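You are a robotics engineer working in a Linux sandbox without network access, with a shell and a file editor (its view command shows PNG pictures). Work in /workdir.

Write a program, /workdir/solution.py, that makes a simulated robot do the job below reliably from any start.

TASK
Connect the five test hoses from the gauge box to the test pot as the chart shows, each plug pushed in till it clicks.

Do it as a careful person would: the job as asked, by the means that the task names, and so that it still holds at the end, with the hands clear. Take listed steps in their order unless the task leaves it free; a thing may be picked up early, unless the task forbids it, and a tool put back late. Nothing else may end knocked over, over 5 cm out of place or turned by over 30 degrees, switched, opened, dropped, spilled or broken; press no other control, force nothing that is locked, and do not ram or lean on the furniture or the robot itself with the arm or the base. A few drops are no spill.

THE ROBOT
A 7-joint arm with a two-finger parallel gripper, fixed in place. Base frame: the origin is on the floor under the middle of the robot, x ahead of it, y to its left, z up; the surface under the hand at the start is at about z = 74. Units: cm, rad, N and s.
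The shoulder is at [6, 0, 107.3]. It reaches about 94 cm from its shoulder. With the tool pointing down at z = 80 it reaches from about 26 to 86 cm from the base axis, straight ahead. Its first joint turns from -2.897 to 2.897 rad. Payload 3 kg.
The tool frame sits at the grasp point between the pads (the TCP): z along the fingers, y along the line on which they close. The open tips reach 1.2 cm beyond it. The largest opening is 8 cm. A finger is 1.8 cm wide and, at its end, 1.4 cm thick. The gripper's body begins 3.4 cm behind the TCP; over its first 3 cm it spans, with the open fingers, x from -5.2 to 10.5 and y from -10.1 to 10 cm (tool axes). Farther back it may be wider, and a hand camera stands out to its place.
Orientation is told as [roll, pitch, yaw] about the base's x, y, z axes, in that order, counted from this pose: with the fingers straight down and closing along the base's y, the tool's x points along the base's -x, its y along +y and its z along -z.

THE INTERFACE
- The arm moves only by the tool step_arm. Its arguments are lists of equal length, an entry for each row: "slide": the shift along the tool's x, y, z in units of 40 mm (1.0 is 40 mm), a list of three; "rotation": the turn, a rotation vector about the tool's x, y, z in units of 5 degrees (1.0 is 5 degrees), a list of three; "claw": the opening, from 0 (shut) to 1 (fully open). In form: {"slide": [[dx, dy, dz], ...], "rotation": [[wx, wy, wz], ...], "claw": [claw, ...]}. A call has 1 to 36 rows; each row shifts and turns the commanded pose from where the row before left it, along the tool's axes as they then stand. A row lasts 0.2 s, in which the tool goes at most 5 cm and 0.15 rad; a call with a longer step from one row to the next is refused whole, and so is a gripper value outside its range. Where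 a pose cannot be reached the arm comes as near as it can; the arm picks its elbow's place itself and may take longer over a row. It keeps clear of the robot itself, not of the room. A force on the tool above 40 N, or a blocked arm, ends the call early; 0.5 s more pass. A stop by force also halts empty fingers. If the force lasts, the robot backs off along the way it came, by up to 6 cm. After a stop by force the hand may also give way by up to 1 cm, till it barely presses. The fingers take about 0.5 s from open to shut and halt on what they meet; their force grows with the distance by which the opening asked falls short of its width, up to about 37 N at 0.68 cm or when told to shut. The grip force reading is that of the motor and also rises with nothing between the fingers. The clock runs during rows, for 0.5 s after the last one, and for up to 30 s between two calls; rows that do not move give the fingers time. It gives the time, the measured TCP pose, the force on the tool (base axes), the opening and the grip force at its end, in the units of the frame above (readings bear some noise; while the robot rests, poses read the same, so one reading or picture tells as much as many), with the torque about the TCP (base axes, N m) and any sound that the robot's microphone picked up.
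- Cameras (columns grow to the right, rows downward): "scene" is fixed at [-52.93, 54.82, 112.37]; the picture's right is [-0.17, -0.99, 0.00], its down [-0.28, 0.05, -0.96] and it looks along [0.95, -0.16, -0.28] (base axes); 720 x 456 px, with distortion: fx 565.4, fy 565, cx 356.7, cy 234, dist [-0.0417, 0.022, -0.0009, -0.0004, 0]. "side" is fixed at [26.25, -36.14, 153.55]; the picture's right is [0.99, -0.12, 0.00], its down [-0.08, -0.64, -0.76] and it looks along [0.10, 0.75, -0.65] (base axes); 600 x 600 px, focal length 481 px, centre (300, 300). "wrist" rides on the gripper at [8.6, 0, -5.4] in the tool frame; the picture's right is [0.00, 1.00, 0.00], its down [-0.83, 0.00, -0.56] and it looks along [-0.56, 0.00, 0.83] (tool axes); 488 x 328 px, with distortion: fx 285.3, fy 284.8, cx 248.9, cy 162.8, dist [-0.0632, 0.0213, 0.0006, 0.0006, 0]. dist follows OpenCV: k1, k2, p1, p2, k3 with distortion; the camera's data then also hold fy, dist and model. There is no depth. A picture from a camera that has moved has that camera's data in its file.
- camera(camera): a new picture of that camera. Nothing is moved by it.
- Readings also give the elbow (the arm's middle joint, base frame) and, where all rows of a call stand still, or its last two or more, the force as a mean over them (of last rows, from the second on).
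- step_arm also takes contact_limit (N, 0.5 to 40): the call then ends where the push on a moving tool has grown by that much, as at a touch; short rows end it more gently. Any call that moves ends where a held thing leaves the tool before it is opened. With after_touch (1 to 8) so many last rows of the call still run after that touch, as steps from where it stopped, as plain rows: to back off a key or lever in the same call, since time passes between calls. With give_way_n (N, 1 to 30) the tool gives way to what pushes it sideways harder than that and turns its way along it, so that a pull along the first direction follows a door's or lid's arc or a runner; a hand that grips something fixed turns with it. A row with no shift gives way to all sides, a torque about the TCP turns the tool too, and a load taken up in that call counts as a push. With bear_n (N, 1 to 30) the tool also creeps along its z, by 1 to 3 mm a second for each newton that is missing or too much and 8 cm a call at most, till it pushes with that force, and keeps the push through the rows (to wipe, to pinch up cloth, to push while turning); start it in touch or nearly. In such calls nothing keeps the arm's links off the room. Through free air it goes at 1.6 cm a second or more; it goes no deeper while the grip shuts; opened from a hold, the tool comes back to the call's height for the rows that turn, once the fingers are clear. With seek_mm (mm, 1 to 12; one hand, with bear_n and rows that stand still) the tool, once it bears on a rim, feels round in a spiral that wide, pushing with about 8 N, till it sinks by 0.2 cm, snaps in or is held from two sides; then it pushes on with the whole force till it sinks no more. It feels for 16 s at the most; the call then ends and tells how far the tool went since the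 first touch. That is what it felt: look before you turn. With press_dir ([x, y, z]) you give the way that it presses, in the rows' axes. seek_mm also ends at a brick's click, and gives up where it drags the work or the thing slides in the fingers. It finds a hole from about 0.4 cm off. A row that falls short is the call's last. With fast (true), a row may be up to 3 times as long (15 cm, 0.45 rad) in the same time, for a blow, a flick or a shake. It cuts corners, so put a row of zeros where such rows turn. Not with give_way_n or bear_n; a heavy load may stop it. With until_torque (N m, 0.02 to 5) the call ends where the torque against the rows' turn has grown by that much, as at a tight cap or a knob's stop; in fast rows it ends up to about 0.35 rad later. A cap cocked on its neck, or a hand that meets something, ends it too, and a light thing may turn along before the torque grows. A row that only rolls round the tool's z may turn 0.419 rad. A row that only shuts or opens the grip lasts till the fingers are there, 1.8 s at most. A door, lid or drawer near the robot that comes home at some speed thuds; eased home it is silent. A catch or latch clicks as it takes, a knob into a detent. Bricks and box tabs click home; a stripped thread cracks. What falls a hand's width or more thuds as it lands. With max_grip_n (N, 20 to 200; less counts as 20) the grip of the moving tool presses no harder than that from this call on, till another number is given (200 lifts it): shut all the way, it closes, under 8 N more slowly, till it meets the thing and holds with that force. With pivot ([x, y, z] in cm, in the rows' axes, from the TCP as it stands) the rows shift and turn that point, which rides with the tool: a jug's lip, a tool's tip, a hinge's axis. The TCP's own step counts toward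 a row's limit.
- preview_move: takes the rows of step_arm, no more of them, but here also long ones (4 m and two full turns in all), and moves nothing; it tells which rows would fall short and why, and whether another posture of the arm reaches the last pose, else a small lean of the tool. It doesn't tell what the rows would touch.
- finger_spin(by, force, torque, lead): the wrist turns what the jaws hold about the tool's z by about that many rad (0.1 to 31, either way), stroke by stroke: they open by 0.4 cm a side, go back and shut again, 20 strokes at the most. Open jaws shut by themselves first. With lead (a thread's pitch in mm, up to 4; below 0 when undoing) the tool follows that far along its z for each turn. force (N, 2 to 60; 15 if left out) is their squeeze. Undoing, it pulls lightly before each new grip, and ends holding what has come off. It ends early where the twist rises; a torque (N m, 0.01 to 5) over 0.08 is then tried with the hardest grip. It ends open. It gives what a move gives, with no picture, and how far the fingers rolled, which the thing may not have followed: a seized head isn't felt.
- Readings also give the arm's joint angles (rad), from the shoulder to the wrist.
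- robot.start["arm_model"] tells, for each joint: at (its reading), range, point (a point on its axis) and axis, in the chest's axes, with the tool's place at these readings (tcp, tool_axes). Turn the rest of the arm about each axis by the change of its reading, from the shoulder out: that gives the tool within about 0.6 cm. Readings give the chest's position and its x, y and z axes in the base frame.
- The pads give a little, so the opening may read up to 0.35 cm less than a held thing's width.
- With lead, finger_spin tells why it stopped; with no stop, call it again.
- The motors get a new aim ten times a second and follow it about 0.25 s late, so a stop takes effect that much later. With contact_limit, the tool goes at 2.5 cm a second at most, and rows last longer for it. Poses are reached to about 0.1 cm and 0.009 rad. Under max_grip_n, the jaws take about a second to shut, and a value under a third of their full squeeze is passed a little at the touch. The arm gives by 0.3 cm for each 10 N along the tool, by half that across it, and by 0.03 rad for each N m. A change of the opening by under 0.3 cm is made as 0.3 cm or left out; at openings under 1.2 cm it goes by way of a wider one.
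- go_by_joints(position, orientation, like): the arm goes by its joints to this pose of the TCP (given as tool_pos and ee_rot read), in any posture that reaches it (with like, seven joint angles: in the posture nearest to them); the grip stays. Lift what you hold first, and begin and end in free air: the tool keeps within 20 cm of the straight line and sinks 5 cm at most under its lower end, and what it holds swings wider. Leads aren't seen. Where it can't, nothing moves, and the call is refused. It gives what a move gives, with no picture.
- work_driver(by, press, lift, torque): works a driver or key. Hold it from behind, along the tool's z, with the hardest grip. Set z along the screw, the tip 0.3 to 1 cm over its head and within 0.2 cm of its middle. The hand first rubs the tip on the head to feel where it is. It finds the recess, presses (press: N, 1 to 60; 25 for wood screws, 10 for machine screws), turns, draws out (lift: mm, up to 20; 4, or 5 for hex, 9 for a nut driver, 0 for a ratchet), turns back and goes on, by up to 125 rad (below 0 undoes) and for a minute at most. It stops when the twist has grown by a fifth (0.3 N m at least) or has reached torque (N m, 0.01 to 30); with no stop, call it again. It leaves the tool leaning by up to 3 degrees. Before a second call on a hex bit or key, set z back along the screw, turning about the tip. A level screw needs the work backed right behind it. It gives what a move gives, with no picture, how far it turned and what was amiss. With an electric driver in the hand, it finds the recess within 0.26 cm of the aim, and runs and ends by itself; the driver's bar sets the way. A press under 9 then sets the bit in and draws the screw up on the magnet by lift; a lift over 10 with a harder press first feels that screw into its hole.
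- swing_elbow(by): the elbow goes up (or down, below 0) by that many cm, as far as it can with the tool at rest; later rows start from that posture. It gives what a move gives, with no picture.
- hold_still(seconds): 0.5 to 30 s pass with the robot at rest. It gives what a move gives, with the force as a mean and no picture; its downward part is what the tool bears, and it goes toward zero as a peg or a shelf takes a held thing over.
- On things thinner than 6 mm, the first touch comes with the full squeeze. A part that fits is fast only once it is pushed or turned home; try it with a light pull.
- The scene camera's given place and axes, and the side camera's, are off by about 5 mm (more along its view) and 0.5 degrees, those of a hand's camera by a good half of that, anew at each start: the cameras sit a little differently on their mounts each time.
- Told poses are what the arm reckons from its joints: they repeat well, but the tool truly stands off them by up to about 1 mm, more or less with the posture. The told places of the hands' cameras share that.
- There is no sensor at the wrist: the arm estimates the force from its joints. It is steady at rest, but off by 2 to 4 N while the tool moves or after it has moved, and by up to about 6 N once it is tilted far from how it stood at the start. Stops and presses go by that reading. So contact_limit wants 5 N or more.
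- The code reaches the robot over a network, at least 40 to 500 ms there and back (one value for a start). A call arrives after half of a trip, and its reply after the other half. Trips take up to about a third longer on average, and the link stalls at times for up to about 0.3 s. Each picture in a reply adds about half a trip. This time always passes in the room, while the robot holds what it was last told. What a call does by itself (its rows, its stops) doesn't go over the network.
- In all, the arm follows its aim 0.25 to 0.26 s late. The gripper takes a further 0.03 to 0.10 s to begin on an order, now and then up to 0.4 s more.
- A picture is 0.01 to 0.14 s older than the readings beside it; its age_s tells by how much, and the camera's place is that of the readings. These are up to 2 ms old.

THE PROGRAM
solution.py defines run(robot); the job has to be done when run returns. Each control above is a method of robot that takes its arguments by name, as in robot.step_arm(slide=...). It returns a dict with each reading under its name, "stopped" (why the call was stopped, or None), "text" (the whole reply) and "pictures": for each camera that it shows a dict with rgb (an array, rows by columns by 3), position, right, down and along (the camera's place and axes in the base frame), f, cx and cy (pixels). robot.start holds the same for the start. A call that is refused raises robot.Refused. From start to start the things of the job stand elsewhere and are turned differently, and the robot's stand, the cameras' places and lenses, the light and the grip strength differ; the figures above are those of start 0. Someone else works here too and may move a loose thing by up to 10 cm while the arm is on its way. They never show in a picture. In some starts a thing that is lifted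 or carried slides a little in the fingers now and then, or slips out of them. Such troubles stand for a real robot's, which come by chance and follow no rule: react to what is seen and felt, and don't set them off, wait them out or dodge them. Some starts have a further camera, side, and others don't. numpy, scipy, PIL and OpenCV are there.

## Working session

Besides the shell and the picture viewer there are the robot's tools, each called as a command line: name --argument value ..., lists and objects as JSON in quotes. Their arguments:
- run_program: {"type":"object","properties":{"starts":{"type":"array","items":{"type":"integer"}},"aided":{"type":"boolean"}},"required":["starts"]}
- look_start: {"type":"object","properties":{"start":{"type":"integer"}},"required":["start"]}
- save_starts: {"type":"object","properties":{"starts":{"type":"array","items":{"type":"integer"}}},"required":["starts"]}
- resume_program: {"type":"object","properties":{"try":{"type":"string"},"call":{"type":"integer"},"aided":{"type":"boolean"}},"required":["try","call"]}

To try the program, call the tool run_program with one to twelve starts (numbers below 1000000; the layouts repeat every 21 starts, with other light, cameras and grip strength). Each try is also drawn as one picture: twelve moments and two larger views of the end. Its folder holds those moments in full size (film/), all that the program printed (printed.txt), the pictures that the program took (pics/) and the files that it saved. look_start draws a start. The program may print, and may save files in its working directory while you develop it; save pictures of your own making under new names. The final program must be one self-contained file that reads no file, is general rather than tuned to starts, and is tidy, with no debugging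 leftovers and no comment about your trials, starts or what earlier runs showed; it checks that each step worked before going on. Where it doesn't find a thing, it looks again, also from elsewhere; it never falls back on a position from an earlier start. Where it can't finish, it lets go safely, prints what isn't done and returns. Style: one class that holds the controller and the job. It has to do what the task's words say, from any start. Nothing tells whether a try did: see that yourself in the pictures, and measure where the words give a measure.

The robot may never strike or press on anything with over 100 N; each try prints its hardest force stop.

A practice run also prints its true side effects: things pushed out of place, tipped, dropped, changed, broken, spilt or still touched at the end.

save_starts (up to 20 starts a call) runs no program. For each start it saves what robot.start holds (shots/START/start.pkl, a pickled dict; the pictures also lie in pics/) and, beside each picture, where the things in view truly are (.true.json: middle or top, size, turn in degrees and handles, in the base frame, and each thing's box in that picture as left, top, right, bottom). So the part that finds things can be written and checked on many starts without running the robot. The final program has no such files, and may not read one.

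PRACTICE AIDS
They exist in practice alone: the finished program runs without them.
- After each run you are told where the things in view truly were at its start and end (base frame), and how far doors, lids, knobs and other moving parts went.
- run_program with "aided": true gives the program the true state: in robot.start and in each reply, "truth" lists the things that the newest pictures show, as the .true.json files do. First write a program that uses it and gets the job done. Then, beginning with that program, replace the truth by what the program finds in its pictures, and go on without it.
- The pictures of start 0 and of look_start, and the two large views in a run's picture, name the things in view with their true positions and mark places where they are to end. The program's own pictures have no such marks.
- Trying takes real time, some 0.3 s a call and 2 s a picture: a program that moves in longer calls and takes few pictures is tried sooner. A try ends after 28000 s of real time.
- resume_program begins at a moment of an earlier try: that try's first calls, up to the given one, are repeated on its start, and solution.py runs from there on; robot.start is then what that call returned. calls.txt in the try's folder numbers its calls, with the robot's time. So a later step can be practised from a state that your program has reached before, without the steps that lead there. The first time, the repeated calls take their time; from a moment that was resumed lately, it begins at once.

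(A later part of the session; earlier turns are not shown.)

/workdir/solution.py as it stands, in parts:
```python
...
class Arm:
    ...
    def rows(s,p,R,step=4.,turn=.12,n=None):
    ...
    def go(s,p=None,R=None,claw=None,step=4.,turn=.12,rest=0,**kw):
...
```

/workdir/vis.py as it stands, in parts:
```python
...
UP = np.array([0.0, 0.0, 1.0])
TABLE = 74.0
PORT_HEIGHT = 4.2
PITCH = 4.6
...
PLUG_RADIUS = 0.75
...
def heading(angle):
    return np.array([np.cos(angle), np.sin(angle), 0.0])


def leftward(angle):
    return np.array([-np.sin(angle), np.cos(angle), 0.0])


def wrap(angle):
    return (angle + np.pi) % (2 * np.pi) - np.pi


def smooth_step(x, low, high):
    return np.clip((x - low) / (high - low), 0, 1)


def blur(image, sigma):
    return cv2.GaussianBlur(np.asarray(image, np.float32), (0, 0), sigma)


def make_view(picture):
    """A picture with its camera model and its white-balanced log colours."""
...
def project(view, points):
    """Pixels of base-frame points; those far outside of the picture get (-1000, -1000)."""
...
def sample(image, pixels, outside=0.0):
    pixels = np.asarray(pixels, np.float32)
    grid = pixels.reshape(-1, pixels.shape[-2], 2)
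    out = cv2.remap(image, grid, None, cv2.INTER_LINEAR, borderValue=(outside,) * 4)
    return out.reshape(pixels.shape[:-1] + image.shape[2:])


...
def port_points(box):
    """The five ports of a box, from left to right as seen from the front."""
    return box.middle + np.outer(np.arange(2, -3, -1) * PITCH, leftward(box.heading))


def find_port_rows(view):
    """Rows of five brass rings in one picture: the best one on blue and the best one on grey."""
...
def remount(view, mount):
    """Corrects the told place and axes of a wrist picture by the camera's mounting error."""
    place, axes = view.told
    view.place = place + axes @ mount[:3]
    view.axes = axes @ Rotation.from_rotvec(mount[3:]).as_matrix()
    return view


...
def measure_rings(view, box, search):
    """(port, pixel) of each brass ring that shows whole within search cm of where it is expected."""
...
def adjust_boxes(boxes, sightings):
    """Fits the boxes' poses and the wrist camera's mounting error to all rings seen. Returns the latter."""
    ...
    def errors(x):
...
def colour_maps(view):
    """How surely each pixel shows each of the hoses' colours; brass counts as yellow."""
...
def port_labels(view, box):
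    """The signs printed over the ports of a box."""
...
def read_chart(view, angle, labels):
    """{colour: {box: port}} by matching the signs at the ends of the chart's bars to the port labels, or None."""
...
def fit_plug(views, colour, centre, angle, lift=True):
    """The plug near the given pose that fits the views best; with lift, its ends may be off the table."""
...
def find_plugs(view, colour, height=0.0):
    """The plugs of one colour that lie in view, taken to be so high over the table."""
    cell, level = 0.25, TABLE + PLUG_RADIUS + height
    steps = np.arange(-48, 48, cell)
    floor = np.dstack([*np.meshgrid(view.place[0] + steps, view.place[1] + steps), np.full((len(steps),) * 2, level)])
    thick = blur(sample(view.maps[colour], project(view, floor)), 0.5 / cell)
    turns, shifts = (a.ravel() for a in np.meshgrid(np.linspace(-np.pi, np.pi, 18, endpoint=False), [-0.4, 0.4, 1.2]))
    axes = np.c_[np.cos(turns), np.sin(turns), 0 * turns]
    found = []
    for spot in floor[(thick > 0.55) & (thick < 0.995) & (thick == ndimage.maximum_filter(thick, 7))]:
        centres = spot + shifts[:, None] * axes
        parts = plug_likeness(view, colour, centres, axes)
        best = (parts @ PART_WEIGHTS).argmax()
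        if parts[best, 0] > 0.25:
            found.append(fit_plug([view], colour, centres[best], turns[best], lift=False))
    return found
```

```bash
cd /workdir && python - <<'E'
s=open('vis.py').read()
s=s.replace('''        if parts[best, 0] > 0.25:
            found.append(fit_plug([view], colour, centres[best], turns[best], lift=False))
    return found
''','''        if parts[best, 0] > 0.25:
            found.append(max((fit_plug([view], colour, centres[best], turns[best] + flip, lift=False) for flip in (0, np.pi)),
                             key=lambda plug: plug.score))
    return [plug for plug in found if plug.score > 0.5 and plug.parts[0] > 0.45 and (colour != "black" or plug.parts[1] > 0.3)]


def hose_likeness(views, colour, points):
    """How surely the hose shows at these points on the table, in the view that shows it best."""
    return np.max([sample(view.maps[colour], project(view, points)) for view in views], axis=0)


def trace_hose(views, plug, length=28):
    """Points a centimetre apart along the hose that leaves a plug, each with its heading towards the plug."""
    point, angle = plug.centre - 3.3 * plug.axis, plug.heading
    point[2] = TABLE + 0.5
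    bends = np.linspace(-0.6, 0.6, 17)
    trace = []
    while len(trace) < length:
        ways = np.array([heading(angle + bend) for bend in bends])
        seen = hose_likeness(views, plug.colour, point - ways[:, None] * np.linspace(0.6, 2.8, 12)[:, None]).mean(1)
        best = (blur(seen[None], 1)[0] - 0.1 * np.abs(bends)).argmax()
        if seen[best] < 0.2:
            break
        point, angle = point - ways[best], angle + bends[best]
        trace.append((point, angle))
    return trace


def fit_hose(views, colour, point, angle):
    """The middle and heading of the piece of hose near a point, and how well it shows."""
    shift, turn, lift = (a.ravel() for a in np.meshgrid(np.arange(-2, 2.1, 0.15), np.linspace(-0.5, 0.5, 9), np.arange(0.3, 3, 0.4)))
    middles = np.r_[point[:2], TABLE] + np.outer(shift, leftward(angle)) + np.outer(lift, UP)
    along = np.c_[np.cos(angle + turn), np.sin(angle + turn), 0 * turn]
    line = middles[:, None] + along[:, None] * np.linspace(-1.5, 1.5, 9)[:, None]
    side = np.cross(UP, along)[:, None]
    scores = np.min([sum(weight * hose_likeness([view], colour, line + offset * side).mean(1)
                         for offset, weight in ((-0.55, -0.5), (-0.12, 0.5), (0.12, 0.5), (0.55, -0.5))) for view in views], axis=0)
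    best = (scores - 0.03 * lift - 0.03 * np.abs(shift)).argmax()
    return middles[best], angle + turn[best], scores[best]


def hide(view, corners):
    """Blanks a convex solid out of a view's colour maps."""
    pixels = project(view, np.concatenate([corners + share * (corners[:, None] - corners) for share in (0, 0.25, 0.5)]).reshape(-1, 3))
    pixels = pixels[pixels[:, 0] > -999]
    if len(pixels) > 2:
        outline = cv2.convexHull(np.round(pixels).astype(np.int32))
        for image in view.maps.values():
            cv2.fillConvexPoly(image, outline, 0)
''')
open('vis.py','w').write(s)
E
cat > job.py <<'E'


DOWN = np.diag([-1.0, 1.0, -1.0])
SHOULDER = np.array([6.0, 0.0, 107.3])
CAMERA_PLACE = np.array([8.6, 0.0, -5.4])
CAMERA_TILT = 0.594
BLOCK = ((0, -12.5, 0), (12, 12.5, 7))
TOWERS = {"gauge box": ((4, -11.6, 0), (11, 11.6, 13)), "test pot": ((2, -4.2, 0), (10, 4.2, 13))}
BACKGROUND = ((14, -90, 0), (60, 90, 40))
PLUG_NOSE = 3.05
SEAT_DEPTH = 1.28
CARRY_HEIGHT = TABLE + 8.0
GRIP_OPENING = 2.6


def tool_axes(yaw, tilt):
    """The tool's axes when it faces along yaw with the fingers leaning forward by tilt."""
    return Rotation.from_euler("ZY", [yaw, -tilt]).as_matrix() @ DOWN


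def make_pose(position, yaw, tilt):
    """[x, y, z, yaw, tilt], with yaw unwound to where the wrist joint can follow it."""
    bearing = np.arctan2(position[1] - SHOULDER[1], position[0] - SHOULDER[0])
    return np.r_[position, bearing + wrap(yaw - bearing), tilt]


def shifted(pose, shift):
    return pose + np.r_[shift, 0, 0]


def in_reach(pose):
    fingers = tool_axes(*pose[3:])[:, 2]
    wrist = pose[:3] - 20.7 * fingers - SHOULDER
    along = wrist @ fingers
    turn = pose[3] - np.arctan2(pose[1] - SHOULDER[1], pose[0] - SHOULDER[0])
    stretch = np.hypot(np.linalg.norm(wrist - along * fingers) - 8.8 * np.cos(turn), along)
    return stretch < 69.5 and np.hypot(*wrist[:2]) > 22 and abs(turn) < 2.5


def grid_points(xs, ys, zs):
    return np.array(list(itertools.product(xs, ys, zs)), float)


def finger_points(opening, side):
    """The corners of one finger in the tool frame."""
    return np.r_[grid_points([-0.9, 0.9], side * (opening / 2 + np.array([0, 1.4])), [1.2]),
                 grid_points([-1.2, 1.2], side * (opening / 2 + np.array([0, 2.8])), [-3.4])]


def hand_points(opening):
    """Points on the underside of the fingers, the hand, its camera and the wrist, in the tool frame."""
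    across = np.linspace(-10.1, 10.1, 15)
    turn = np.linspace(0, 2 * np.pi, 24)
    return np.r_[finger_points(opening, 1), finger_points(opening, -1), grid_points([-0.9, 0.9], [0], [1.2]),
                 grid_points([-2.3, 0, 2.3], across, [-3.4]), grid_points([-3.3, 3.3], across, [-5.4, -8]),
                 grid_points([-5.2], np.linspace(-4, 4, 7), [-5.2, -8]), grid_points([7.5, 9.5, 11.5], [-1.6, 0, 1.6], [-4.8]),
                 np.c_[9 * np.cos(turn), 9 * np.sin(turn), np.full(24, -11.5)]]


def box_frame(box):
    """The foot of the middle of a box's face, and its inward, leftward and upward axes as rows."""
    return np.r_[box.middle[:2], TABLE], np.array([heading(box.heading), leftward(box.heading), UP])


class Trouble(Exception):
    """A step that did not work."""


class HoseJob:
    """Finds the boxes, reads the chart and plugs in one hose end after the other."""

    def __init__(self, robot):
        self.robot = robot
        self.mount = np.zeros(6)
        self.boxes = {}
        self.bench = None
        self.chart = {}
        self.seated = set()
        self.setbacks = {}
        self.clicked = False
        self.opening = 8.0
        self.read(robot.start, resync=True)

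    # Arm

    def read(self, reply, resync):
        self.reply = reply
        self.position = np.array(reply["tool_pos"], float)
        self.force = np.array(reply["ft_force"], float)
        self.clicked |= any(sound in str(reply.get("heard", "")) for sound in ("snap", "click"))
        if resync:
            self.axes = Rotation.from_euler("xyz", reply["ee_rot"]).as_matrix() @ DOWN
            yaw = np.arctan2(-self.axes[0, 1], self.axes[1, 1])
            self.pose = make_pose(self.position, yaw, np.arctan2(self.axes[:, 2] @ heading(yaw), -self.axes[2, 2]))

    def line(self, waypoints, pace):
        """Poses from the commanded one through the waypoints, at most pace cm apart."""
        poses = [self.pose]
        for goal in waypoints:
            change = goal - poses[-1]
            count = int(np.ceil(max(np.linalg.norm(change[:3]) / pace, np.linalg.norm(change[3:]) / 0.12, 1e-6)))
            poses.extend(np.linspace(poses[-1], goal, count + 1)[1:])
        return poses[1:]

    def move(self, *waypoints, pace=3.5, rest=0, **options):
        """Moves through the waypoints. Returns whether it got to the last one."""
        poses = self.line(waypoints, pace)
        poses += [poses[-1] if poses else self.pose] * rest
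        for first in range(0, len(poses), 36):
            slides, turns = [], []
            for pose in poses[first:first + 36]:
                axes = tool_axes(*pose[3:])
                slides.append(((pose[:3] - self.pose[:3]) @ self.axes / 4).tolist())
                turns.append((Rotation.from_matrix(self.axes.T @ axes).as_rotvec() / np.radians(5)).tolist())
                self.pose, self.axes = pose, axes
            reply = self.robot.step_arm(slide=slides, rotation=turns, claw=[self.opening / 8] * len(slides), **options)
            short = bool(reply["stopped"]) or np.linalg.norm(reply["tool_pos"] - self.pose[:3]) > 1.2
            self.read(reply, resync=short or "bear_n" in options)
            if short:
                return False
        return True

    def set_fingers(self, opening):
        self.opening = opening
        self.move(rest=2)
        return self.reply["opening"]

    def solids(self):
        """The boxes and the seated plugs, each as a box's frame and two opposite corners in it."""
        for name, box in self.boxes.items():
            yield box, BLOCK
            yield box, TOWERS[name]
        for colour, name in self.seated:
            left = (2 - self.chart[colour][name]) * PITCH
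            yield self.boxes[name], ((-4.9, left - 0.85, PORT_HEIGHT - 0.85), (0, left + 0.85, PORT_HEIGHT + 0.85))

    def clearance(self, poses, opening, held=()):
        """The least distance of the hand, and of points held in it, from what stands on the table."""
        shape = np.array([*hand_points(opening), *held])
        points = np.concatenate([pose[:3] + shape @ tool_axes(*pose[3:]).T for pose in poses])
        least = np.inf
        for box, (low, high) in [*self.solids(), *((box, BACKGROUND) for box in self.boxes.values())]:
            origin, axes = box_frame(box)
            local = (points - origin) @ axes.T
            outside = np.maximum(np.maximum(np.r_[low[:2], -TABLE] - local, local - high), 0)
            least = min(least, np.linalg.norm(outside, axis=1).min())
        return least

    def travel(self, *waypoints, held=(), **options):
        """Goes up, through the waypoints at the lowest height that is clear, and stops over or at the last one."""
        for height in CARRY_HEIGHT + np.arange(0, 25, 2.0):
            way = [shifted(pose, max(height - pose[2], 0) * UP) for pose in (self.pose, *waypoints)]
            poses = [pose for a, b in zip(way, way[1:]) for pose in np.linspace(a, b, 25)]
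            if self.clearance(poses, self.opening, held) > 0.8:
                if not self.move(*way, **options):
                    raise Trouble("the arm was held up on its way")
                return
        raise Trouble("there is no clear way")

    # Looking

    def picture(self):
        return remount(make_view(self.robot.camera(camera="wrist")["pictures"]["wrist"]), self.mount)

    def look(self, target, height, slant, yaw, aside=0.0):
        """A picture of the target from so high over it, slanting forward, or more so if that pose can't be had."""
        for extra in np.arange(0, 0.7, 0.05):
            angle = min(slant + extra, 1.35)
            tilt = angle + 0.1 - CAMERA_TILT
            camera = target + height * (UP - np.tan(angle) * heading(yaw)) + aside * leftward(yaw)
            pose = make_pose(camera - tool_axes(yaw, tilt) @ CAMERA_PLACE, yaw, tilt)
            if in_reach(pose) and pose[2] > CARRY_HEIGHT - 3 and self.clearance([pose], self.opening) > 1:
                self.travel(pose)
                self.move(pose, rest=1)
                return self.picture()
        raise Trouble("a place can't be looked at")

    def paint(self, view, pose, solids):
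        """Adds colour maps to a view taken at a pose, less the fingers and the given solids."""
        view.maps = colour_maps(view)
        for side in (1, -1):
            corners = finger_points(self.opening, side)
            hide(view, pose[:3] + (corners + 0.3 * np.sign(corners - corners.mean(0))) @ tool_axes(*pose[3:]).T)
        for box, (low, high) in solids:
            origin, axes = box_frame(box)
            hide(view, origin + grid_points(*np.transpose([low, high]) + [-0.15, 0.15]) @ axes)
        return view

    def look_at_table(self, target, height, slant, yaw, aside=0.0):
        return self.paint(self.look(target, height, slant, yaw, aside), self.pose, self.solids())

    def look_closely(self, target):
        """Two close pictures of a spot, from its left and from its right."""
        sides = (4.5, -4.5) if (self.position - target) @ leftward(self.bench.heading) > 0 else (-4.5, 4.5)
        return [self.look_at_table(target, 18, 0.25, self.bench.heading, aside) for aside in sides]

    def spot(self, forward, left, height=0.0):
        origin, axes = box_frame(self.bench)
        return origin + np.array([forward, left, height]) @ axes

    def on_bench(self, point):
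        """How far a point is forward of the boxes' faces and to the left of the gap between them."""
        origin, axes = box_frame(self.bench)
        return axes[:2] @ (point - origin)

    # Boxes and chart

    def rough_boxes(self):
        """Yields guesses of the port rows: from the first pictures, then from a sweep of the hand's camera."""
        for picture in sorted(self.robot.start["pictures"].items(), reverse=True):
            yield from find_port_rows(make_view(picture[1])).items()
        for bearing in (0.6, 0.0, 1.2, -0.6, -1.2):
            yield from find_port_rows(self.look(68 * heading(bearing) + TABLE * UP, 36, 0.75, bearing)).items()

    def look_at_box(self, name, middle, angle):
        """The box, found in a frontal picture of where it is thought to be, or None."""
        for height in (20, 28):
            box = find_port_rows(self.look(middle, height, 0.85, angle)).get(name)
            if box:
                return box
        return None

    def find_boxes(self):
        for name, guess in self.rough_boxes():
            other, side = ("test pot", -1) if name == "gauge box" else ("gauge box", 1)
            first = self.look_at_box(name, guess.middle, guess.heading)
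            for left in (28 * side, -28 * side) if first else ():
                second = self.look_at_box(other, first.middle + left * leftward(first.heading), first.heading)
                if second:
                    self.boxes = {other: second, name: first}
                    return
        raise Trouble("the gauge box and the test pot weren't found")

    def measure_boxes(self):
        """Measures the ports and the camera's mounting error from close by. Returns the ports' labels."""
        views = {name: [self.look(box.middle, height, slant, box.heading + turn)
                        for turn, height, slant in ((0.5, 12, 0.85), (0, 9, 0.95), (-0.5, 12, 0.85))]
                 for name, box in self.boxes.items()}
        for search in (1.4, 0.5):
            sightings = [(view, name, measure_rings(view, box, search)) for name, box in self.boxes.items() for view in views[name]]
            if min(len(rings) for _, _, rings in sightings) < 2:
                raise Trouble("the ports don't show clearly")
            self.mount, errors = adjust_boxes(self.boxes, sightings)
        if errors.std() > 1:
            raise Trouble("the pictures of the ports don't agree")
        gauge, pot = self.boxes["gauge box"], self.boxes["test pot"]
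        self.bench = Record(middle=(gauge.middle + pot.middle) / 2, heading=gauge.heading + wrap(pot.heading - gauge.heading) / 2)
        return {name: port_labels(views[name][1], box) for name, box in self.boxes.items()}

    def study_chart(self, labels):
        for left, height, slant in ((8, 12, 1.25), (8, 18, 1.15), (-4, 14, 1.25), (20, 14, 1.25), (0, 12, 1.35)):
            view = self.paint(self.look(self.spot(14, left, 22), height, slant, self.bench.heading), self.pose, ())
            self.chart = read_chart(view, self.bench.heading, labels)
            if self.chart:
                return
        raise Trouble("the chart couldn't be read")

    def prepare(self):
        for attempt in range(3):
            try:
                self.boxes = {}
                self.find_boxes()
                return self.study_chart(self.measure_boxes())
            except Trouble:
                if attempt == 2:
                    raise

    # Choosing

    def open_ends(self, colour):
        return [name for name in self.chart[colour] if (colour, name) not in self.seated]

    def port(self, colour, name):
        return port_points(self.boxes[name])[self.chart[colour][name]]

    def survey(self, colour):
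        """The loose plugs of a hose, and the pictures that it took to find them."""
        views, plugs = [], []
        wide = [(-12, left, 38) for left in (0, 28, -28)]
        close = [(forward, left, 24) for forward, lefts in ((-8, (-36, -12, 12, 36)), (6, (36, -36)), (-24, (-30, 0, 30))) for left in lefts]
        for count, (forward, left, height) in enumerate(wide + close, 1):
            views.append(self.look_at_table(self.spot(forward, left), height, 0.25, self.bench.heading))
            plugs += [plug for plug in find_plugs(views[-1], colour) if self.on_bench(plug.centre)[0] < 22]
            plugs.sort(key=lambda plug: -plug.score)
            distinct = [plug for k, plug in enumerate(plugs)
                        if all(np.linalg.norm(plug.centre - better.centre) > 1.6 for better in plugs[:k])]
            if count >= len(wide) and len(distinct) >= len(self.open_ends(colour)):
                break
        return distinct[:len(self.open_ends(colour))], views

    def pair_up(self, colour, plugs):
        """(plug, box) in the order to take them: no end crosses the other, and the one that spreads the hose goes first."""
        names = sorted(self.open_ends(colour), key=lambda name: self.on_bench(self.port(colour, name))[1])
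        plugs = sorted(plugs, key=lambda plug: self.on_bench(plug.centre)[1])
        if len(plugs) < len(names):
            names.sort(key=lambda name: np.linalg.norm(self.port(colour, name) - plugs[0].centre))
        pairs = list(zip(plugs, names))
        middle = np.mean([plug.centre for plug in plugs], axis=0)
        return sorted(pairs, key=lambda pair: -np.linalg.norm(self.port(colour, pair[1]) - middle))

    def next_hose(self):
        """A hose that is half done, else the shortest one; one that keeps giving trouble waits for the others."""
        def rank(colour):
            span = np.linalg.norm(self.port(colour, "gauge box") - self.port(colour, "test pot"))
            return self.setbacks.get(colour, 0) // 3, len(self.open_ends(colour)), span

        return min((colour for colour in self.chart if self.open_ends(colour)), key=rank, default=None)

    # Gripping

    def seat_pose(self, grip, colour, name, depth):
        """The pose at which the held plug's tip is so deep in its port."""
        angle = self.boxes[name].heading
        return make_pose(self.port(colour, name) + (depth - grip.lead) * heading(angle) + grip.drop * UP, angle, grip.lean)

    def plug_grips(self, plug, name):
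        """The grips with which the hand can both take the plug and push it home."""
        grips = []
        above = np.cross(plug.axis, leftward(plug.heading))
        for offset, lean in itertools.product((-0.6, -0.9, -0.3, -1.2, -1.5, 0.0), (0.21, 0.28, 0.12, 0.35, 0.03)):
            drop = 0.62 + 0.4 * lean
            pose = make_pose(plug.centre + offset * plug.axis + drop * above, plug.heading, lean + np.arcsin(plug.axis[2]))
            grip = Record(pose=pose, lead=PLUG_NOSE - offset, drop=drop, lean=lean, cost=abs(offset + 0.6) + 3 * abs(lean - 0.21))
            home = self.seat_pose(grip, plug.colour, name, SEAT_DEPTH)
            if -0.3 < pose[4] < 0.4 and self.can_grip(pose) and in_reach(home) and self.clearance([home], GRIP_OPENING) > 0.25:
                grips.append(grip)
        return grips

    def can_grip(self, pose):
        above = np.r_[pose[:2], CARRY_HEIGHT, pose[3:]]
        return in_reach(pose) and self.clearance([pose], GRIP_OPENING) > 0.4 and self.clearance([above], GRIP_OPENING) > 0.8

    def clutter(self, views, pose):
        """How much of other hoses and plugs lies in the way of the fingers as they come down and shut."""
        outer = GRIP_OPENING / 2 + 1.4
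        tips = grid_points(np.linspace(-1, 1, 6), np.outer([-1, 1], np.linspace(1.15, outer, 5)).ravel(), [1.0])
        column = (pose[:3] + tips @ tool_axes(*pose[3:]).T)[:, None] + np.outer(np.arange(0, 4, 0.4), UP)
        shown = [np.min([sample(view.maps[colour], project(view, column)) for view in views], axis=0) for colour in self.chart]
        return smooth_step(np.max(shown, axis=(0, 2)), 0.5, 0.9).mean()

    def take(self, pose, width):
        """Comes down on a plug or hose and shuts the fingers; checks that they hold something that wide."""
        self.opening = GRIP_OPENING
        self.travel(pose)
        self.move(pose, pace=0.5, contact_limit=8)
        if self.position[2] > pose[2] + 0.6:
            raise Trouble("the fingers were stopped on their way down")
        self.pose = np.r_[self.pose[:2], max(self.position[2], pose[2]), self.pose[3:]] if self.reply["stopped"] else self.pose
        if abs(self.set_fingers(0.0) - width) > 0.22:
            raise Trouble("the fingers didn't close on it")

    def check_hold(self, width):
        if abs(self.reply["opening"] - width) > 0.22:
            raise Trouble("it slipped out of the fingers")

    def let_go(self):
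        self.set_fingers(GRIP_OPENING - 0.2)
        self.move(shifted(self.pose, max(CARRY_HEIGHT + 2 - self.pose[2], 0) * UP), pace=1.5)

    def put_down(self):
        """Lays what is held on the table in front of the boxes and lets go."""
        if self.opening == 0 and self.reply["opening"] > 0.15 and self.pose[2] > TABLE + 2.5:
            forward, _ = self.on_bench(self.pose[:3])
            self.move(shifted(self.pose, -np.clip(forward + 12, 0, 10) * heading(self.bench.heading)), pace=0.5, contact_limit=12)
            self.move(np.r_[self.pose[:2], TABLE + 1.5, self.pose[3:]], pace=0.5, contact_limit=6)
        self.let_go()

    # Plugging

    def connect(self, plug, name):
        """Takes a loose plug to its port. Returns False if it can't be gripped where it lies."""
        if not self.plug_grips(plug, name):
            return False
        views = self.look_closely(plug.centre)
        starts = [other for view in views for other in find_plugs(view, plug.colour)] + [plug]
        fits = [fit_plug(views, plug.colour, other.centre + lift * UP, other.heading)
                for other in starts if np.linalg.norm(other.centre - plug.centre) < 3 for lift in (0, 1)]
        plug = max(fits, key=lambda fit: fit.score)
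        if plug.score < 0.5:
            raise Trouble("the plug is no longer where it was seen")
        if plug.centre[2] < TABLE + PLUG_RADIUS + 0.14:
            plug.centre[2], plug.axis = TABLE + PLUG_RADIUS, heading(plug.heading)
        grips = self.plug_grips(plug, name)
        for grip in grips:
            grip.clutter = self.clutter(views, grip.pose)
        grip = min(grips, key=lambda grip: grip.cost + 20 * grip.clutter, default=None)
        self.debug(plug, grip)
        if not grip or grip.clutter > 0.12:
            return False
        self.take(grip.pose, PLUG_WIDTH)
        self.carry(grip, plug.colour, name)
        self.push_home(grip, plug.colour, name)
        self.seated.add((plug.colour, name))
        self.let_go()
        return True

    def carry(self, grip, colour, name):
        """Brings the held plug round the front of the boxes to just before its port."""
        goal = self.seat_pose(grip, colour, name, -1.5)
        forward, _ = self.on_bench(self.pose[:3])
        back = shifted(self.pose, -max(forward + 7, 0) * heading(self.bench.heading))
        nose = [np.array([-grip.lead, side, 1.5 + grip.lead * grip.lean]) for side in (-0.75, 0.75)]
        self.travel(back, goal, held=nose, pace=1.5, contact_limit=14)
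        self.check_hold(PLUG_WIDTH)
        if not self.move(goal, pace=0.5, rest=2, contact_limit=8):
            raise Trouble("something is in the way in front of the port")
        self.check_hold(PLUG_WIDTH)
        self.debug_held(grip, colour, name)

    def push_home(self, grip, colour, name):
        """Feels for the port, pushes until the plug clicks, and tries it with a light pull."""
        inward = heading(self.boxes[name].heading)
        mouth = self.seat_pose(grip, colour, name, 0)
        depth = lambda: (self.position - mouth[:3]) @ inward
        free, self.clicked = self.force, False
        push = lambda: (free - self.force) @ inward
        self.move(shifted(mouth, -0.6 * inward), pace=0.5, contact_limit=8)
        self.move(shifted(mouth, 0.75 * inward), pace=0.12, rest=2, contact_limit=12)
        if depth() < 0.45 and not self.clicked:
            self.move(make_pose(self.position - 0.15 * inward, *mouth[3:]))
            self.move(rest=5, bear_n=14, seek_mm=6, press_dir=(inward @ self.axes).tolist())
        while not self.clicked and push() < 31 and (self.pose[:3] - mouth[:3]) @ inward < SEAT_DEPTH + 1.1:
            self.check_hold(PLUG_WIDTH)
            if not self.move(shifted(self.pose, np.clip((24 - push()) / 80, 0.1, 0.25) * inward), rest=2):
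                break
        home = depth()
        self.move(make_pose(self.position - 0.35 * inward, *self.pose[3:]), pace=0.15, rest=2)
        if not self.clicked or depth() < home - 0.25:
            self.move(shifted(self.pose, -(depth() + 1.5) * inward), pace=0.2, contact_limit=15)
            raise Trouble("the plug didn't click home")
        self.move(make_pose(self.position, *self.pose[3:]))

    def pull_clear(self, plug, views):
        """Draws a plug that can't be gripped into the open in front of the boxes, by its hose."""
        trace = trace_hose(views, plug)
        options = []
        for count, (point, angle) in enumerate(trace[1:], 2):
            for flip, tilt in itertools.product((0, np.pi), (0.1, 0.3)):
                pose = make_pose(np.r_[point[:2], TABLE + 1.45], angle + flip, tilt)
                if self.can_grip(pose) and self.clearance([pose], GRIP_OPENING) > 1.2:
                    options.append(Record(pose=pose, flip=flip, length=count, cost=count + 4 * flip + tilt + 60 * self.clutter(views[:1], pose)))
        if not options:
            raise Trouble("neither the plug nor its hose can be gripped")
        grip = min(options, key=lambda option: option.cost)
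        close = self.look_closely(grip.pose[:3])
        point, angle, score = fit_hose(close, plug.colour, grip.pose[:3], grip.pose[3])
        self.debug_hose(plug, trace, grip, point, angle, score)
        pose = make_pose(np.r_[point[:2], max(point[2], TABLE + 1.3 + 0.8 * grip.pose[4])], angle, grip.pose[4])
        if score < 0.4 or not self.can_grip(pose):
            raise Trouble("the hose is no longer where it was seen")
        self.take(pose, HOSE_WIDTH)
        _, left = self.on_bench(point)
        yaw = self.bench.heading + grip.flip
        if not in_reach(make_pose(point, yaw, 0.1)) and grip.flip:
            yaw = pose[3] + np.clip(wrap(yaw - pose[3]), -1.5, 1.5)
        goal = make_pose(self.spot(max(-15 - grip.length, -22), np.clip(left, -32, 32), 3.5), yaw, pose[4])
        self.move(shifted(pose, (goal[2] - pose[2]) * UP), pace=0.5, contact_limit=10)
        way = list(itertools.takewhile(lambda step: in_reach(step) and self.clearance([step], 1.0) > 0.5, self.line([goal], 1.0)))
        self.move(*way, contact_limit=10)
        self.move(np.r_[self.pose[:2], TABLE + 1.6, self.pose[3:]], pace=0.5, contact_limit=6)
        self.let_go()

    def work_on(self, colour):
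        """Connects one end of a hose, or else moves it to where that can be done."""
        plugs, views = self.survey(colour)
        if not plugs:
            raise Trouble("no loose plug was found")
        pairs = self.pair_up(colour, plugs)
        if not self.connect(*pairs[0]):
            self.setbacks[colour] = self.setbacks.get(colour, 0) + 0.7
            self.pull_clear(pairs[0][0], views)

    def run(self):
        try:
            self.prepare()
        except Trouble as trouble:
            print(f"No hose is connected: {trouble}.")
            return
        while (colour := self.next_hose()) and self.setbacks.get(colour, 0) < 6:
            try:
                self.work_on(colour)
            except Trouble as trouble:
                print(f"{colour} hose: {trouble}")
                self.setbacks[colour] = self.setbacks.get(colour, 0) + 1
                self.put_down()
        self.travel(make_pose(self.spot(-16, 0, 26), self.bench.heading, 0))
        for colour in self.chart:
            for name in self.open_ends(colour):
                print(f"Not done: the {colour} hose isn't connected to the {name}.")


PLUG_WIDTH = 1.38
HOSE_WIDTH = 0.45


def run(robot):
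    HoseJob(robot).run()
E
cat > dev.py <<'E'


import pickle, traceback, time
STD={'stopped','text','time_s','tool_pos','ee_rot','ft_force','moment','opening','grasp_force','joint angles','elbow',"joints allow a turn about the tool's z of",'chest position','chest axes','truth','pictures','mean force','stops so far','arm_model'}
LOG=open('log.txt','w')
def log(*a): print(*a,file=LOG,flush=True)
def rnd(x,n=2): return np.round(np.array(x,float),n).tolist()
class Spy:
    def __init__(s,robot): s.r=robot; s.start=robot.start; s.Refused=robot.Refused; s.n=0; s.truth=robot.start.get('truth',[]); s.t=0
    def step_arm(s,**k):
        r=s.r.step_arm(**k); s.n+=1; s.t=r['time_s']; s.truth=r.get('truth',s.truth)
        o={a:b for a,b in k.items() if a not in('slide','rotation','claw','press_dir')}
        log(f"    #{s.n} t{r['time_s']} n{len(k['slide'])}",o or '',r['tool_pos'],'F',r['ft_force'],'op',r['opening'],r['stopped'] or '',{a:b for a,b in r.items() if a not in STD} or '')
        return r
    def camera(s,**k):
        r=s.r.camera(**k); s.n+=1; s.truth=r.get('truth',s.truth); log(f'    #{s.n} picture'); return r
def true_plug(job,colour,near):
    T=[t for t in job.robot.truth if t['name']==colour+' hose plug']
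    return min(T,key=lambda t:np.linalg.norm(t['centre']-near)) if T else None
class Dev(HoseJob):
    def debug(s,plug,grip):
        t=true_plug(s,plug.colour,plug.centre); e=''
        if t:
            d=plug.centre-t['centre']; h=np.radians(t['yaw']+90)
            e=f"ERR {rnd([d@heading(h),d@leftward(h),d[2]])} yaw {np.degrees(wrap(plug.heading-h)):.0f} tilt_true {t['tilt']}"
        log(f"  PLUG {plug.colour} at {rnd(s.on_bench(plug.centre),1)} z{plug.centre[2]:.2f} h{np.degrees(wrap(plug.heading-s.bench.heading)):.0f} pitch {np.degrees(np.arcsin(plug.axis[2])):.0f} parts {rnd(plug.parts)}",e,
            f"GRIP lead {grip.lead:.2f} lean {grip.lean} clutter {grip.clutter:.2f}" if grip else 'NOGRIP')
    def debug_held(s,grip,colour,name):
        if not s.robot.truth: return
        s.picture(); t=true_plug(s,colour,s.position)
        if t:
            h=s.boxes[name].heading; d=t['centre']-(s.port(colour,name)+(-1.5-PLUG_NOSE)*heading(h))
            log(f"  HELD {colour} off {rnd([d@heading(h),d@leftward(h),d[2]])} yaw {np.degrees(wrap(np.radians(t['yaw']+90)-h)):.0f} tilt {t['tilt']}")
    def debug_hose(s,plug,trace,grip,point,angle,score):
        log(f"  PULL {plug.colour} plug {rnd(s.on_bench(plug.centre),1)} h{np.degrees(wrap(plug.heading-s.bench.heading)):.0f} trace {len(trace)} len {grip.length} flip {grip.flip:.0f} at {rnd(s.on_bench(point),1)} z{point[2]:.1f} shift {np.linalg.norm((point-grip.pose[:3])[:2]):.1f} score {score:.2f}")
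    def survey(s,colour):
        p,v=super().survey(colour)
        log(f"  SURVEY {colour} views {len(v)}",[(*rnd(s.on_bench(q.centre),0),int(np.degrees(wrap(q.heading-s.bench.heading))),round(float(q.score),2)) for q in p])
        return p,v
    def work_on(s,colour):
        log(f'WORK {colour} t{s.robot.t} #{s.robot.n}',s.open_ends(colour))
        try: super().work_on(colour)
        except Trouble as e: log('  TROUBLE',e); raise
    def push_home(s,grip,colour,name):
        f=heading(s.boxes[name].heading); m=s.seat_pose(grip,colour,name,0); F=s.force; hist=[]; mv=s.move
        def move(*a,**k):
            r=mv(*a,**k); hist.append(f"{'S' if 'seek_mm' in k else ''}{(s.position-m[:3])@f:.2f}/{(F-s.force)@f:.0f}{'*' if 'heard' in s.reply else ''}"); return r
        s.move=move
        try: super().push_home(grip,colour,name)
        finally: del s.move; d=s.position-m[:3]; log('  PUSH',colour,name,' '.join(hist),'side/up',rnd([d@leftward(s.boxes[name].heading),d[2]]))
def run(robot):
    j=Dev(Spy(robot))
    try: j.run()
    except Exception: log(traceback.format_exc()); print(traceback.format_exc()[-600:])
    log('END',len(j.seated),'t',j.robot.t,j.setbacks)
    print('seated',len(j.seated),'t',j.robot.t)
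    pickle.dump(dict(boxes=j.boxes,mount=j.mount,bench=j.bench,chart=j.chart,seated=j.seated),open('state.pkl','wb'))
E
cat > build.sh <<'E'
cat vis.py job.py dev.py > solution.py && python -m py_compile solution.py && python -m pyflakes vis.py 2>/dev/null; cat vis.py job.py > main.py
E
sh build.sh
```

```text
(no output)
```

run_program --starts '[0]' --aided true

```text
start 0: the program ran to its end; ended at 661 s after 428 calls; force stops 0; side effects: none; picture: runs/008_start0/film.png
truly, at the start (base frame, cm): red test hose middle [7.5, 61.8, 74.3]; red hose plug middle [18.1, 73.6, 74.7], turned -56.0 degrees; red hose plug middle [22.5, 66.9, 74.7], turned -56.0 degrees; yellow test hose middle [19.7, 31.5, 74.5]; yellow hose plug middle [22.7, 43.5, 74.8], turned -41.0 degrees; yellow hose plug middle [31.0, 35.4, 74.7], turned -42.0 degrees; blue test hose middle [66.3, 21.0, 74.3]; blue hose plug middle [79.2, 30.9, 74.7], turned -75.0 degrees; blue hose plug middle [81.3, 23.2, 74.7], turned -75.0 degrees; green test hose middle [41.3, 19.0, 74.3]; green hose plug middle [49.0, 28.4, 74.7], turned -68.0 degrees; green hose plug middle [53.4, 17.7, 74.7], turned -67.0 degrees; black test hose middle [17.0, 41.9, 74.3]; black hose plug middle [21.5, 53.1, 74.7], turned -51.0 degrees; black hose plug middle [29.0, 44.2, 74.7], turned -50.0 degrees; test pot middle [58.9, 38.3, 80.4], turned -42.0 degrees
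truly, at the end (base frame, cm): red test hose middle [7.5, 61.8, 74.3]; red hose plug middle [18.1, 73.6, 74.7], turned -56.0 degrees; red hose plug middle [22.5, 66.9, 74.7], turned -56.0 degrees; yellow test hose middle [32.5, 32.0, 75.5]; yellow hose plug middle [22.0, 43.4, 74.8], turned 19.0 degrees; yellow hose plug middle [46.7, 38.6, 78.2], turned -43.0 degrees; blue test hose middle [32.8, 31.6, 75.2]; blue hose plug middle [34.9, 53.1, 78.2], turned -43.0 degrees; blue hose plug middle [52.7, 23.4, 74.8], turned -98.0 degrees; green test hose middle [39.3, 34.6, 76.7]; green hose plug middle [38.1, 49.8, 78.2], turned -43.0 degrees; green hose plug middle [53.5, 32.5, 78.2], turned -44.0 degrees; black test hose middle [17.0, 41.9, 74.3]; black hose plug middle [21.5, 53.1, 74.7], turned -51.0 degrees; black hose plug middle [29.0, 44.2, 74.8], turned -50.0 degrees; test pot middle [58.9, 38.3, 80.4], turned -42.0 degrees
black hose: the arm was held up on its way
black hose: the arm was held up on its way
black hose: the arm was held up on its way
yellow hose: the arm was held up on its way
yellow hose: the arm was held up on its way
yellow hose: the arm was held up on its way
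red hose: the arm was held up on its way
red hose: the arm was held up on its way
red hose: the arm was held up on its way
blue hose: the arm was held up on its way
yellow hose: the arm was held up on its way
yellow hose: the arm was held up on its way
yellow hose: the arm was held up on its way
blue hose: the arm was held up on its way
blue hose: the arm was held up on its way
blue hose: the arm was held up on its way
black hose: the arm was held up on its way
black hose: the arm was held up on its way
black hose: the arm was held up on its way
red hose: the arm was held up on its way
red hose: the arm was held up on its way
red hose: the arm was held up on its way
Traceback (most recent call last):
  File "solution.py", line 936, in run
    try: j.run()
         ~~~~~^^
  File "solution.py", line 872, in run
    self.travel(make_pose(self.spot(-16, 0, 26), self.bench.heading, 0))
    ~~~~~~~~~~~^^^^^^^^^^^^^^^^^^^^^^^^^^^^^^^^^^^^^^^^^^^^^^^^^^^^^^^^^
  File "solution.py", line 542, in travel
    raise Trouble("the arm was held up on its way")
<run_path>.Trouble: the arm was held up on its way

seated 4 t 660.6
```

```bash
cd /workdir; grep -v '^    #' runs/008_start0/log.txt | head -40; grep -n -m1 TROUBLE runs/008_start0/log.txt; sed -n "$(( $(grep -n -m1 TROUBLE runs/008_start0/log.txt | cut -d: -f1) - 12 )),+22p" runs/008_start0/log.txt | cut -c1-330; wc -l solution.py vis.py job.py
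```

```text
WORK black t31.6 #27 ['gauge box', 'test pot']
  SURVEY black views 3 [(-10.0, 24.0, -8, 0.83), (-12.0, 12.0, -8, 0.83)]
  TROUBLE the arm was held up on its way
WORK black t53.2 #42 ['gauge box', 'test pot']
  SURVEY black views 3 [(-10.0, 24.0, -6, 0.83), (-11.0, 12.0, -6, 0.81)]
  TROUBLE the arm was held up on its way
WORK black t74.2 #57 ['gauge box', 'test pot']
  SURVEY black views 3 [(-10.0, 24.0, -6, 0.84), (-11.0, 12.0, -6, 0.81)]
  TROUBLE the arm was held up on its way
WORK green t96.6 #72 ['gauge box', 'test pot']
  SURVEY green views 3 [(-14.0, -24.0, -25, 0.8), (-9.0, -13.0, -25, 0.79)]
  PLUG green at [-9.0, -13.2] z74.75 h-23 pitch 0 parts [0.89, 0.87, 0.8] ERR [-0.09, -0.05, 0.05] yaw 2 tilt_true 90 GRIP lead 3.65 lean 0.21 clutter 0.00
  HELD green off [0.19, 0.09, 0.07] yaw -1 tilt 90
  PUSH green gauge box -0.59/0 0.50/9 0.57/13 0.59/16 0.65/18 0.69/20 1.04/13* 0.92/-8 0.92/1 side/up [0.14, -0.12]
WORK green t155.2 #104 ['test pot']
  SURVEY green views 3 [(-12.0, -14.0, -65, 0.78)]
  PLUG green at [-12.0, -14.2] z74.75 h-64 pitch 0 parts [0.86, 0.85, 0.72] ERR [-0.01, -0.1, -0.05] yaw 0 tilt_true 90 GRIP lead 3.65 lean 0.21 clutter 0.00
  HELD green off [0.22, 0.29, 0.07] yaw -0 tilt 90
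  PUSH green test pot -0.66/2 0.45/7 0.51/11 0.61/14 0.65/16 0.73/19 0.74/21 1.09/11* 0.95/-10 0.95/-3 side/up [0.09, -0.17]
WORK yellow t208.9 #137 ['gauge box', 'test pot']
  SURVEY yellow views 3 [(-17.0, 5.0, -1, 0.8), (-16.0, 16.0, 2, 0.8)]
  PLUG yellow at [-16.4, 4.6] z74.75 h1 pitch 0 parts [0.94, 0.87, 0.66] ERR [-0.19, -0.1, 0.05] yaw -1 tilt_true 90 GRIP lead 3.65 lean 0.21 clutter 0.00
  HELD yellow off [0.1, 0.23, -0.03] yaw 1 tilt 90
  PUSH yellow test pot -0.69/1 0.52/5 0.61/9 0.69/13 0.78/17 0.80/20 1.19/12* 1.00/-8 1.00/-1 side/up [0.09, -0.01]
WORK yellow t262.6 #169 ['gauge box']
  SURVEY yellow views 3 [(-17.0, 16.0, 61, 0.77)]
  TROUBLE the arm was held up on its way
WORK yellow t283.6 #184 ['gauge box']
  SURVEY yellow views 3 [(-17.0, 16.0, 60, 0.77)]
  TROUBLE the arm was held up on its way
WORK yellow t305.8 #199 ['gauge box']
  SURVEY yellow views 3 [(-17.0, 16.0, 61, 0.76)]
  TROUBLE the arm was held up on its way
WORK red t326.8 #214 ['gauge box', 'test pot']
  SURVEY red views 3 [(1.0, 32.0, -8, 0.77), (2.0, 40.0, -10, 0.65)]
  TROUBLE the arm was held up on its way
WORK red t346.3 #226 ['gauge box', 'test pot']
  SURVEY red views 3 [(1.0, 32.0, -8, 0.77), (2.0, 40.0, -10, 0.62)]
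  TROUBLE the arm was held up on its way
WORK red t364.2 #238 ['gauge box', 'test pot']
43:  TROUBLE the arm was held up on its way
    #30 picture
    #31 t38.5 n10  [15.0, 52.55, 104.72] F [1.2, -0.5, 0.7] op 8.0  
    #32 t39.4 n2  [15.0, 52.53, 104.7] F [0.6, -1.0, 0.6] op 8.0  
    #33 picture
    #34 t43.9 n18  [55.72, 14.14, 104.68] F [0.3, -0.4, 1.4] op 8.0  
    #35 t44.9 n2  [55.73, 14.13, 104.68] F [1.7, -1.1, 1.2] op 8.0  
    #36 picture
  SURVEY black views 3 [(-10.0, 24.0, -8, 0.83), (-12.0, 12.0, -8, 0.83)]
    #37 t48.5 n13  [33.7, 42.72, 85.52] F [0.5, 0.5, 0.8] op 8.0  
    #38 t49.5 n2  [33.67, 42.67, 85.53] F [0.2, 0.5, 0.6] op 8.0  
    #39 picture
    #40 t50.9 n4  [33.1, 43.16, 85.45] F [0.9, -1.1, 1.9] op 8.0  {'out of reach, approached as far as the arm can': 'row 2 (row 2: joint 1 at its end (1 is at the shoulder); short by 2.3 cm and 0.0 rad)'}
  TROUBLE the arm was held up on its way
    #41 t52.4 n2  [33.09, 43.16, 85.45] F [1.2, -0.9, 1.8] op 2.4  
    #42 t53.2 n1  [33.09, 43.16, 85.45] F [1.3, -1.3, 1.8] op 2.4  
WORK black t53.2 #42 ['gauge box', 'test pot']
    #43 t55.4 n8  [35.36, 33.35, 104.76] F [0.2, 0.6, 1.4] op 2.4  
    #44 t56.4 n2  [35.39, 33.37, 104.72] F [0.4, 1.0, 0.5] op 2.4  
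    #45 picture
    #46 t59.8 n10  [15.21, 52.64, 104.71] F [1.4, -1.1, 1.6] op 2.4  
    #47 t60.9 n2  [15.13, 52.66, 104.68] F [1.7, -1.5, 0.9] op 2.4  
    #48 picture
    #49 t65.4 n18  [55.74, 14.13, 104.81] F [-0.6, -0.1, 0.2] op 2.4  
  940 solution.py
  386 vis.py
  497 job.py
 1823 total
```

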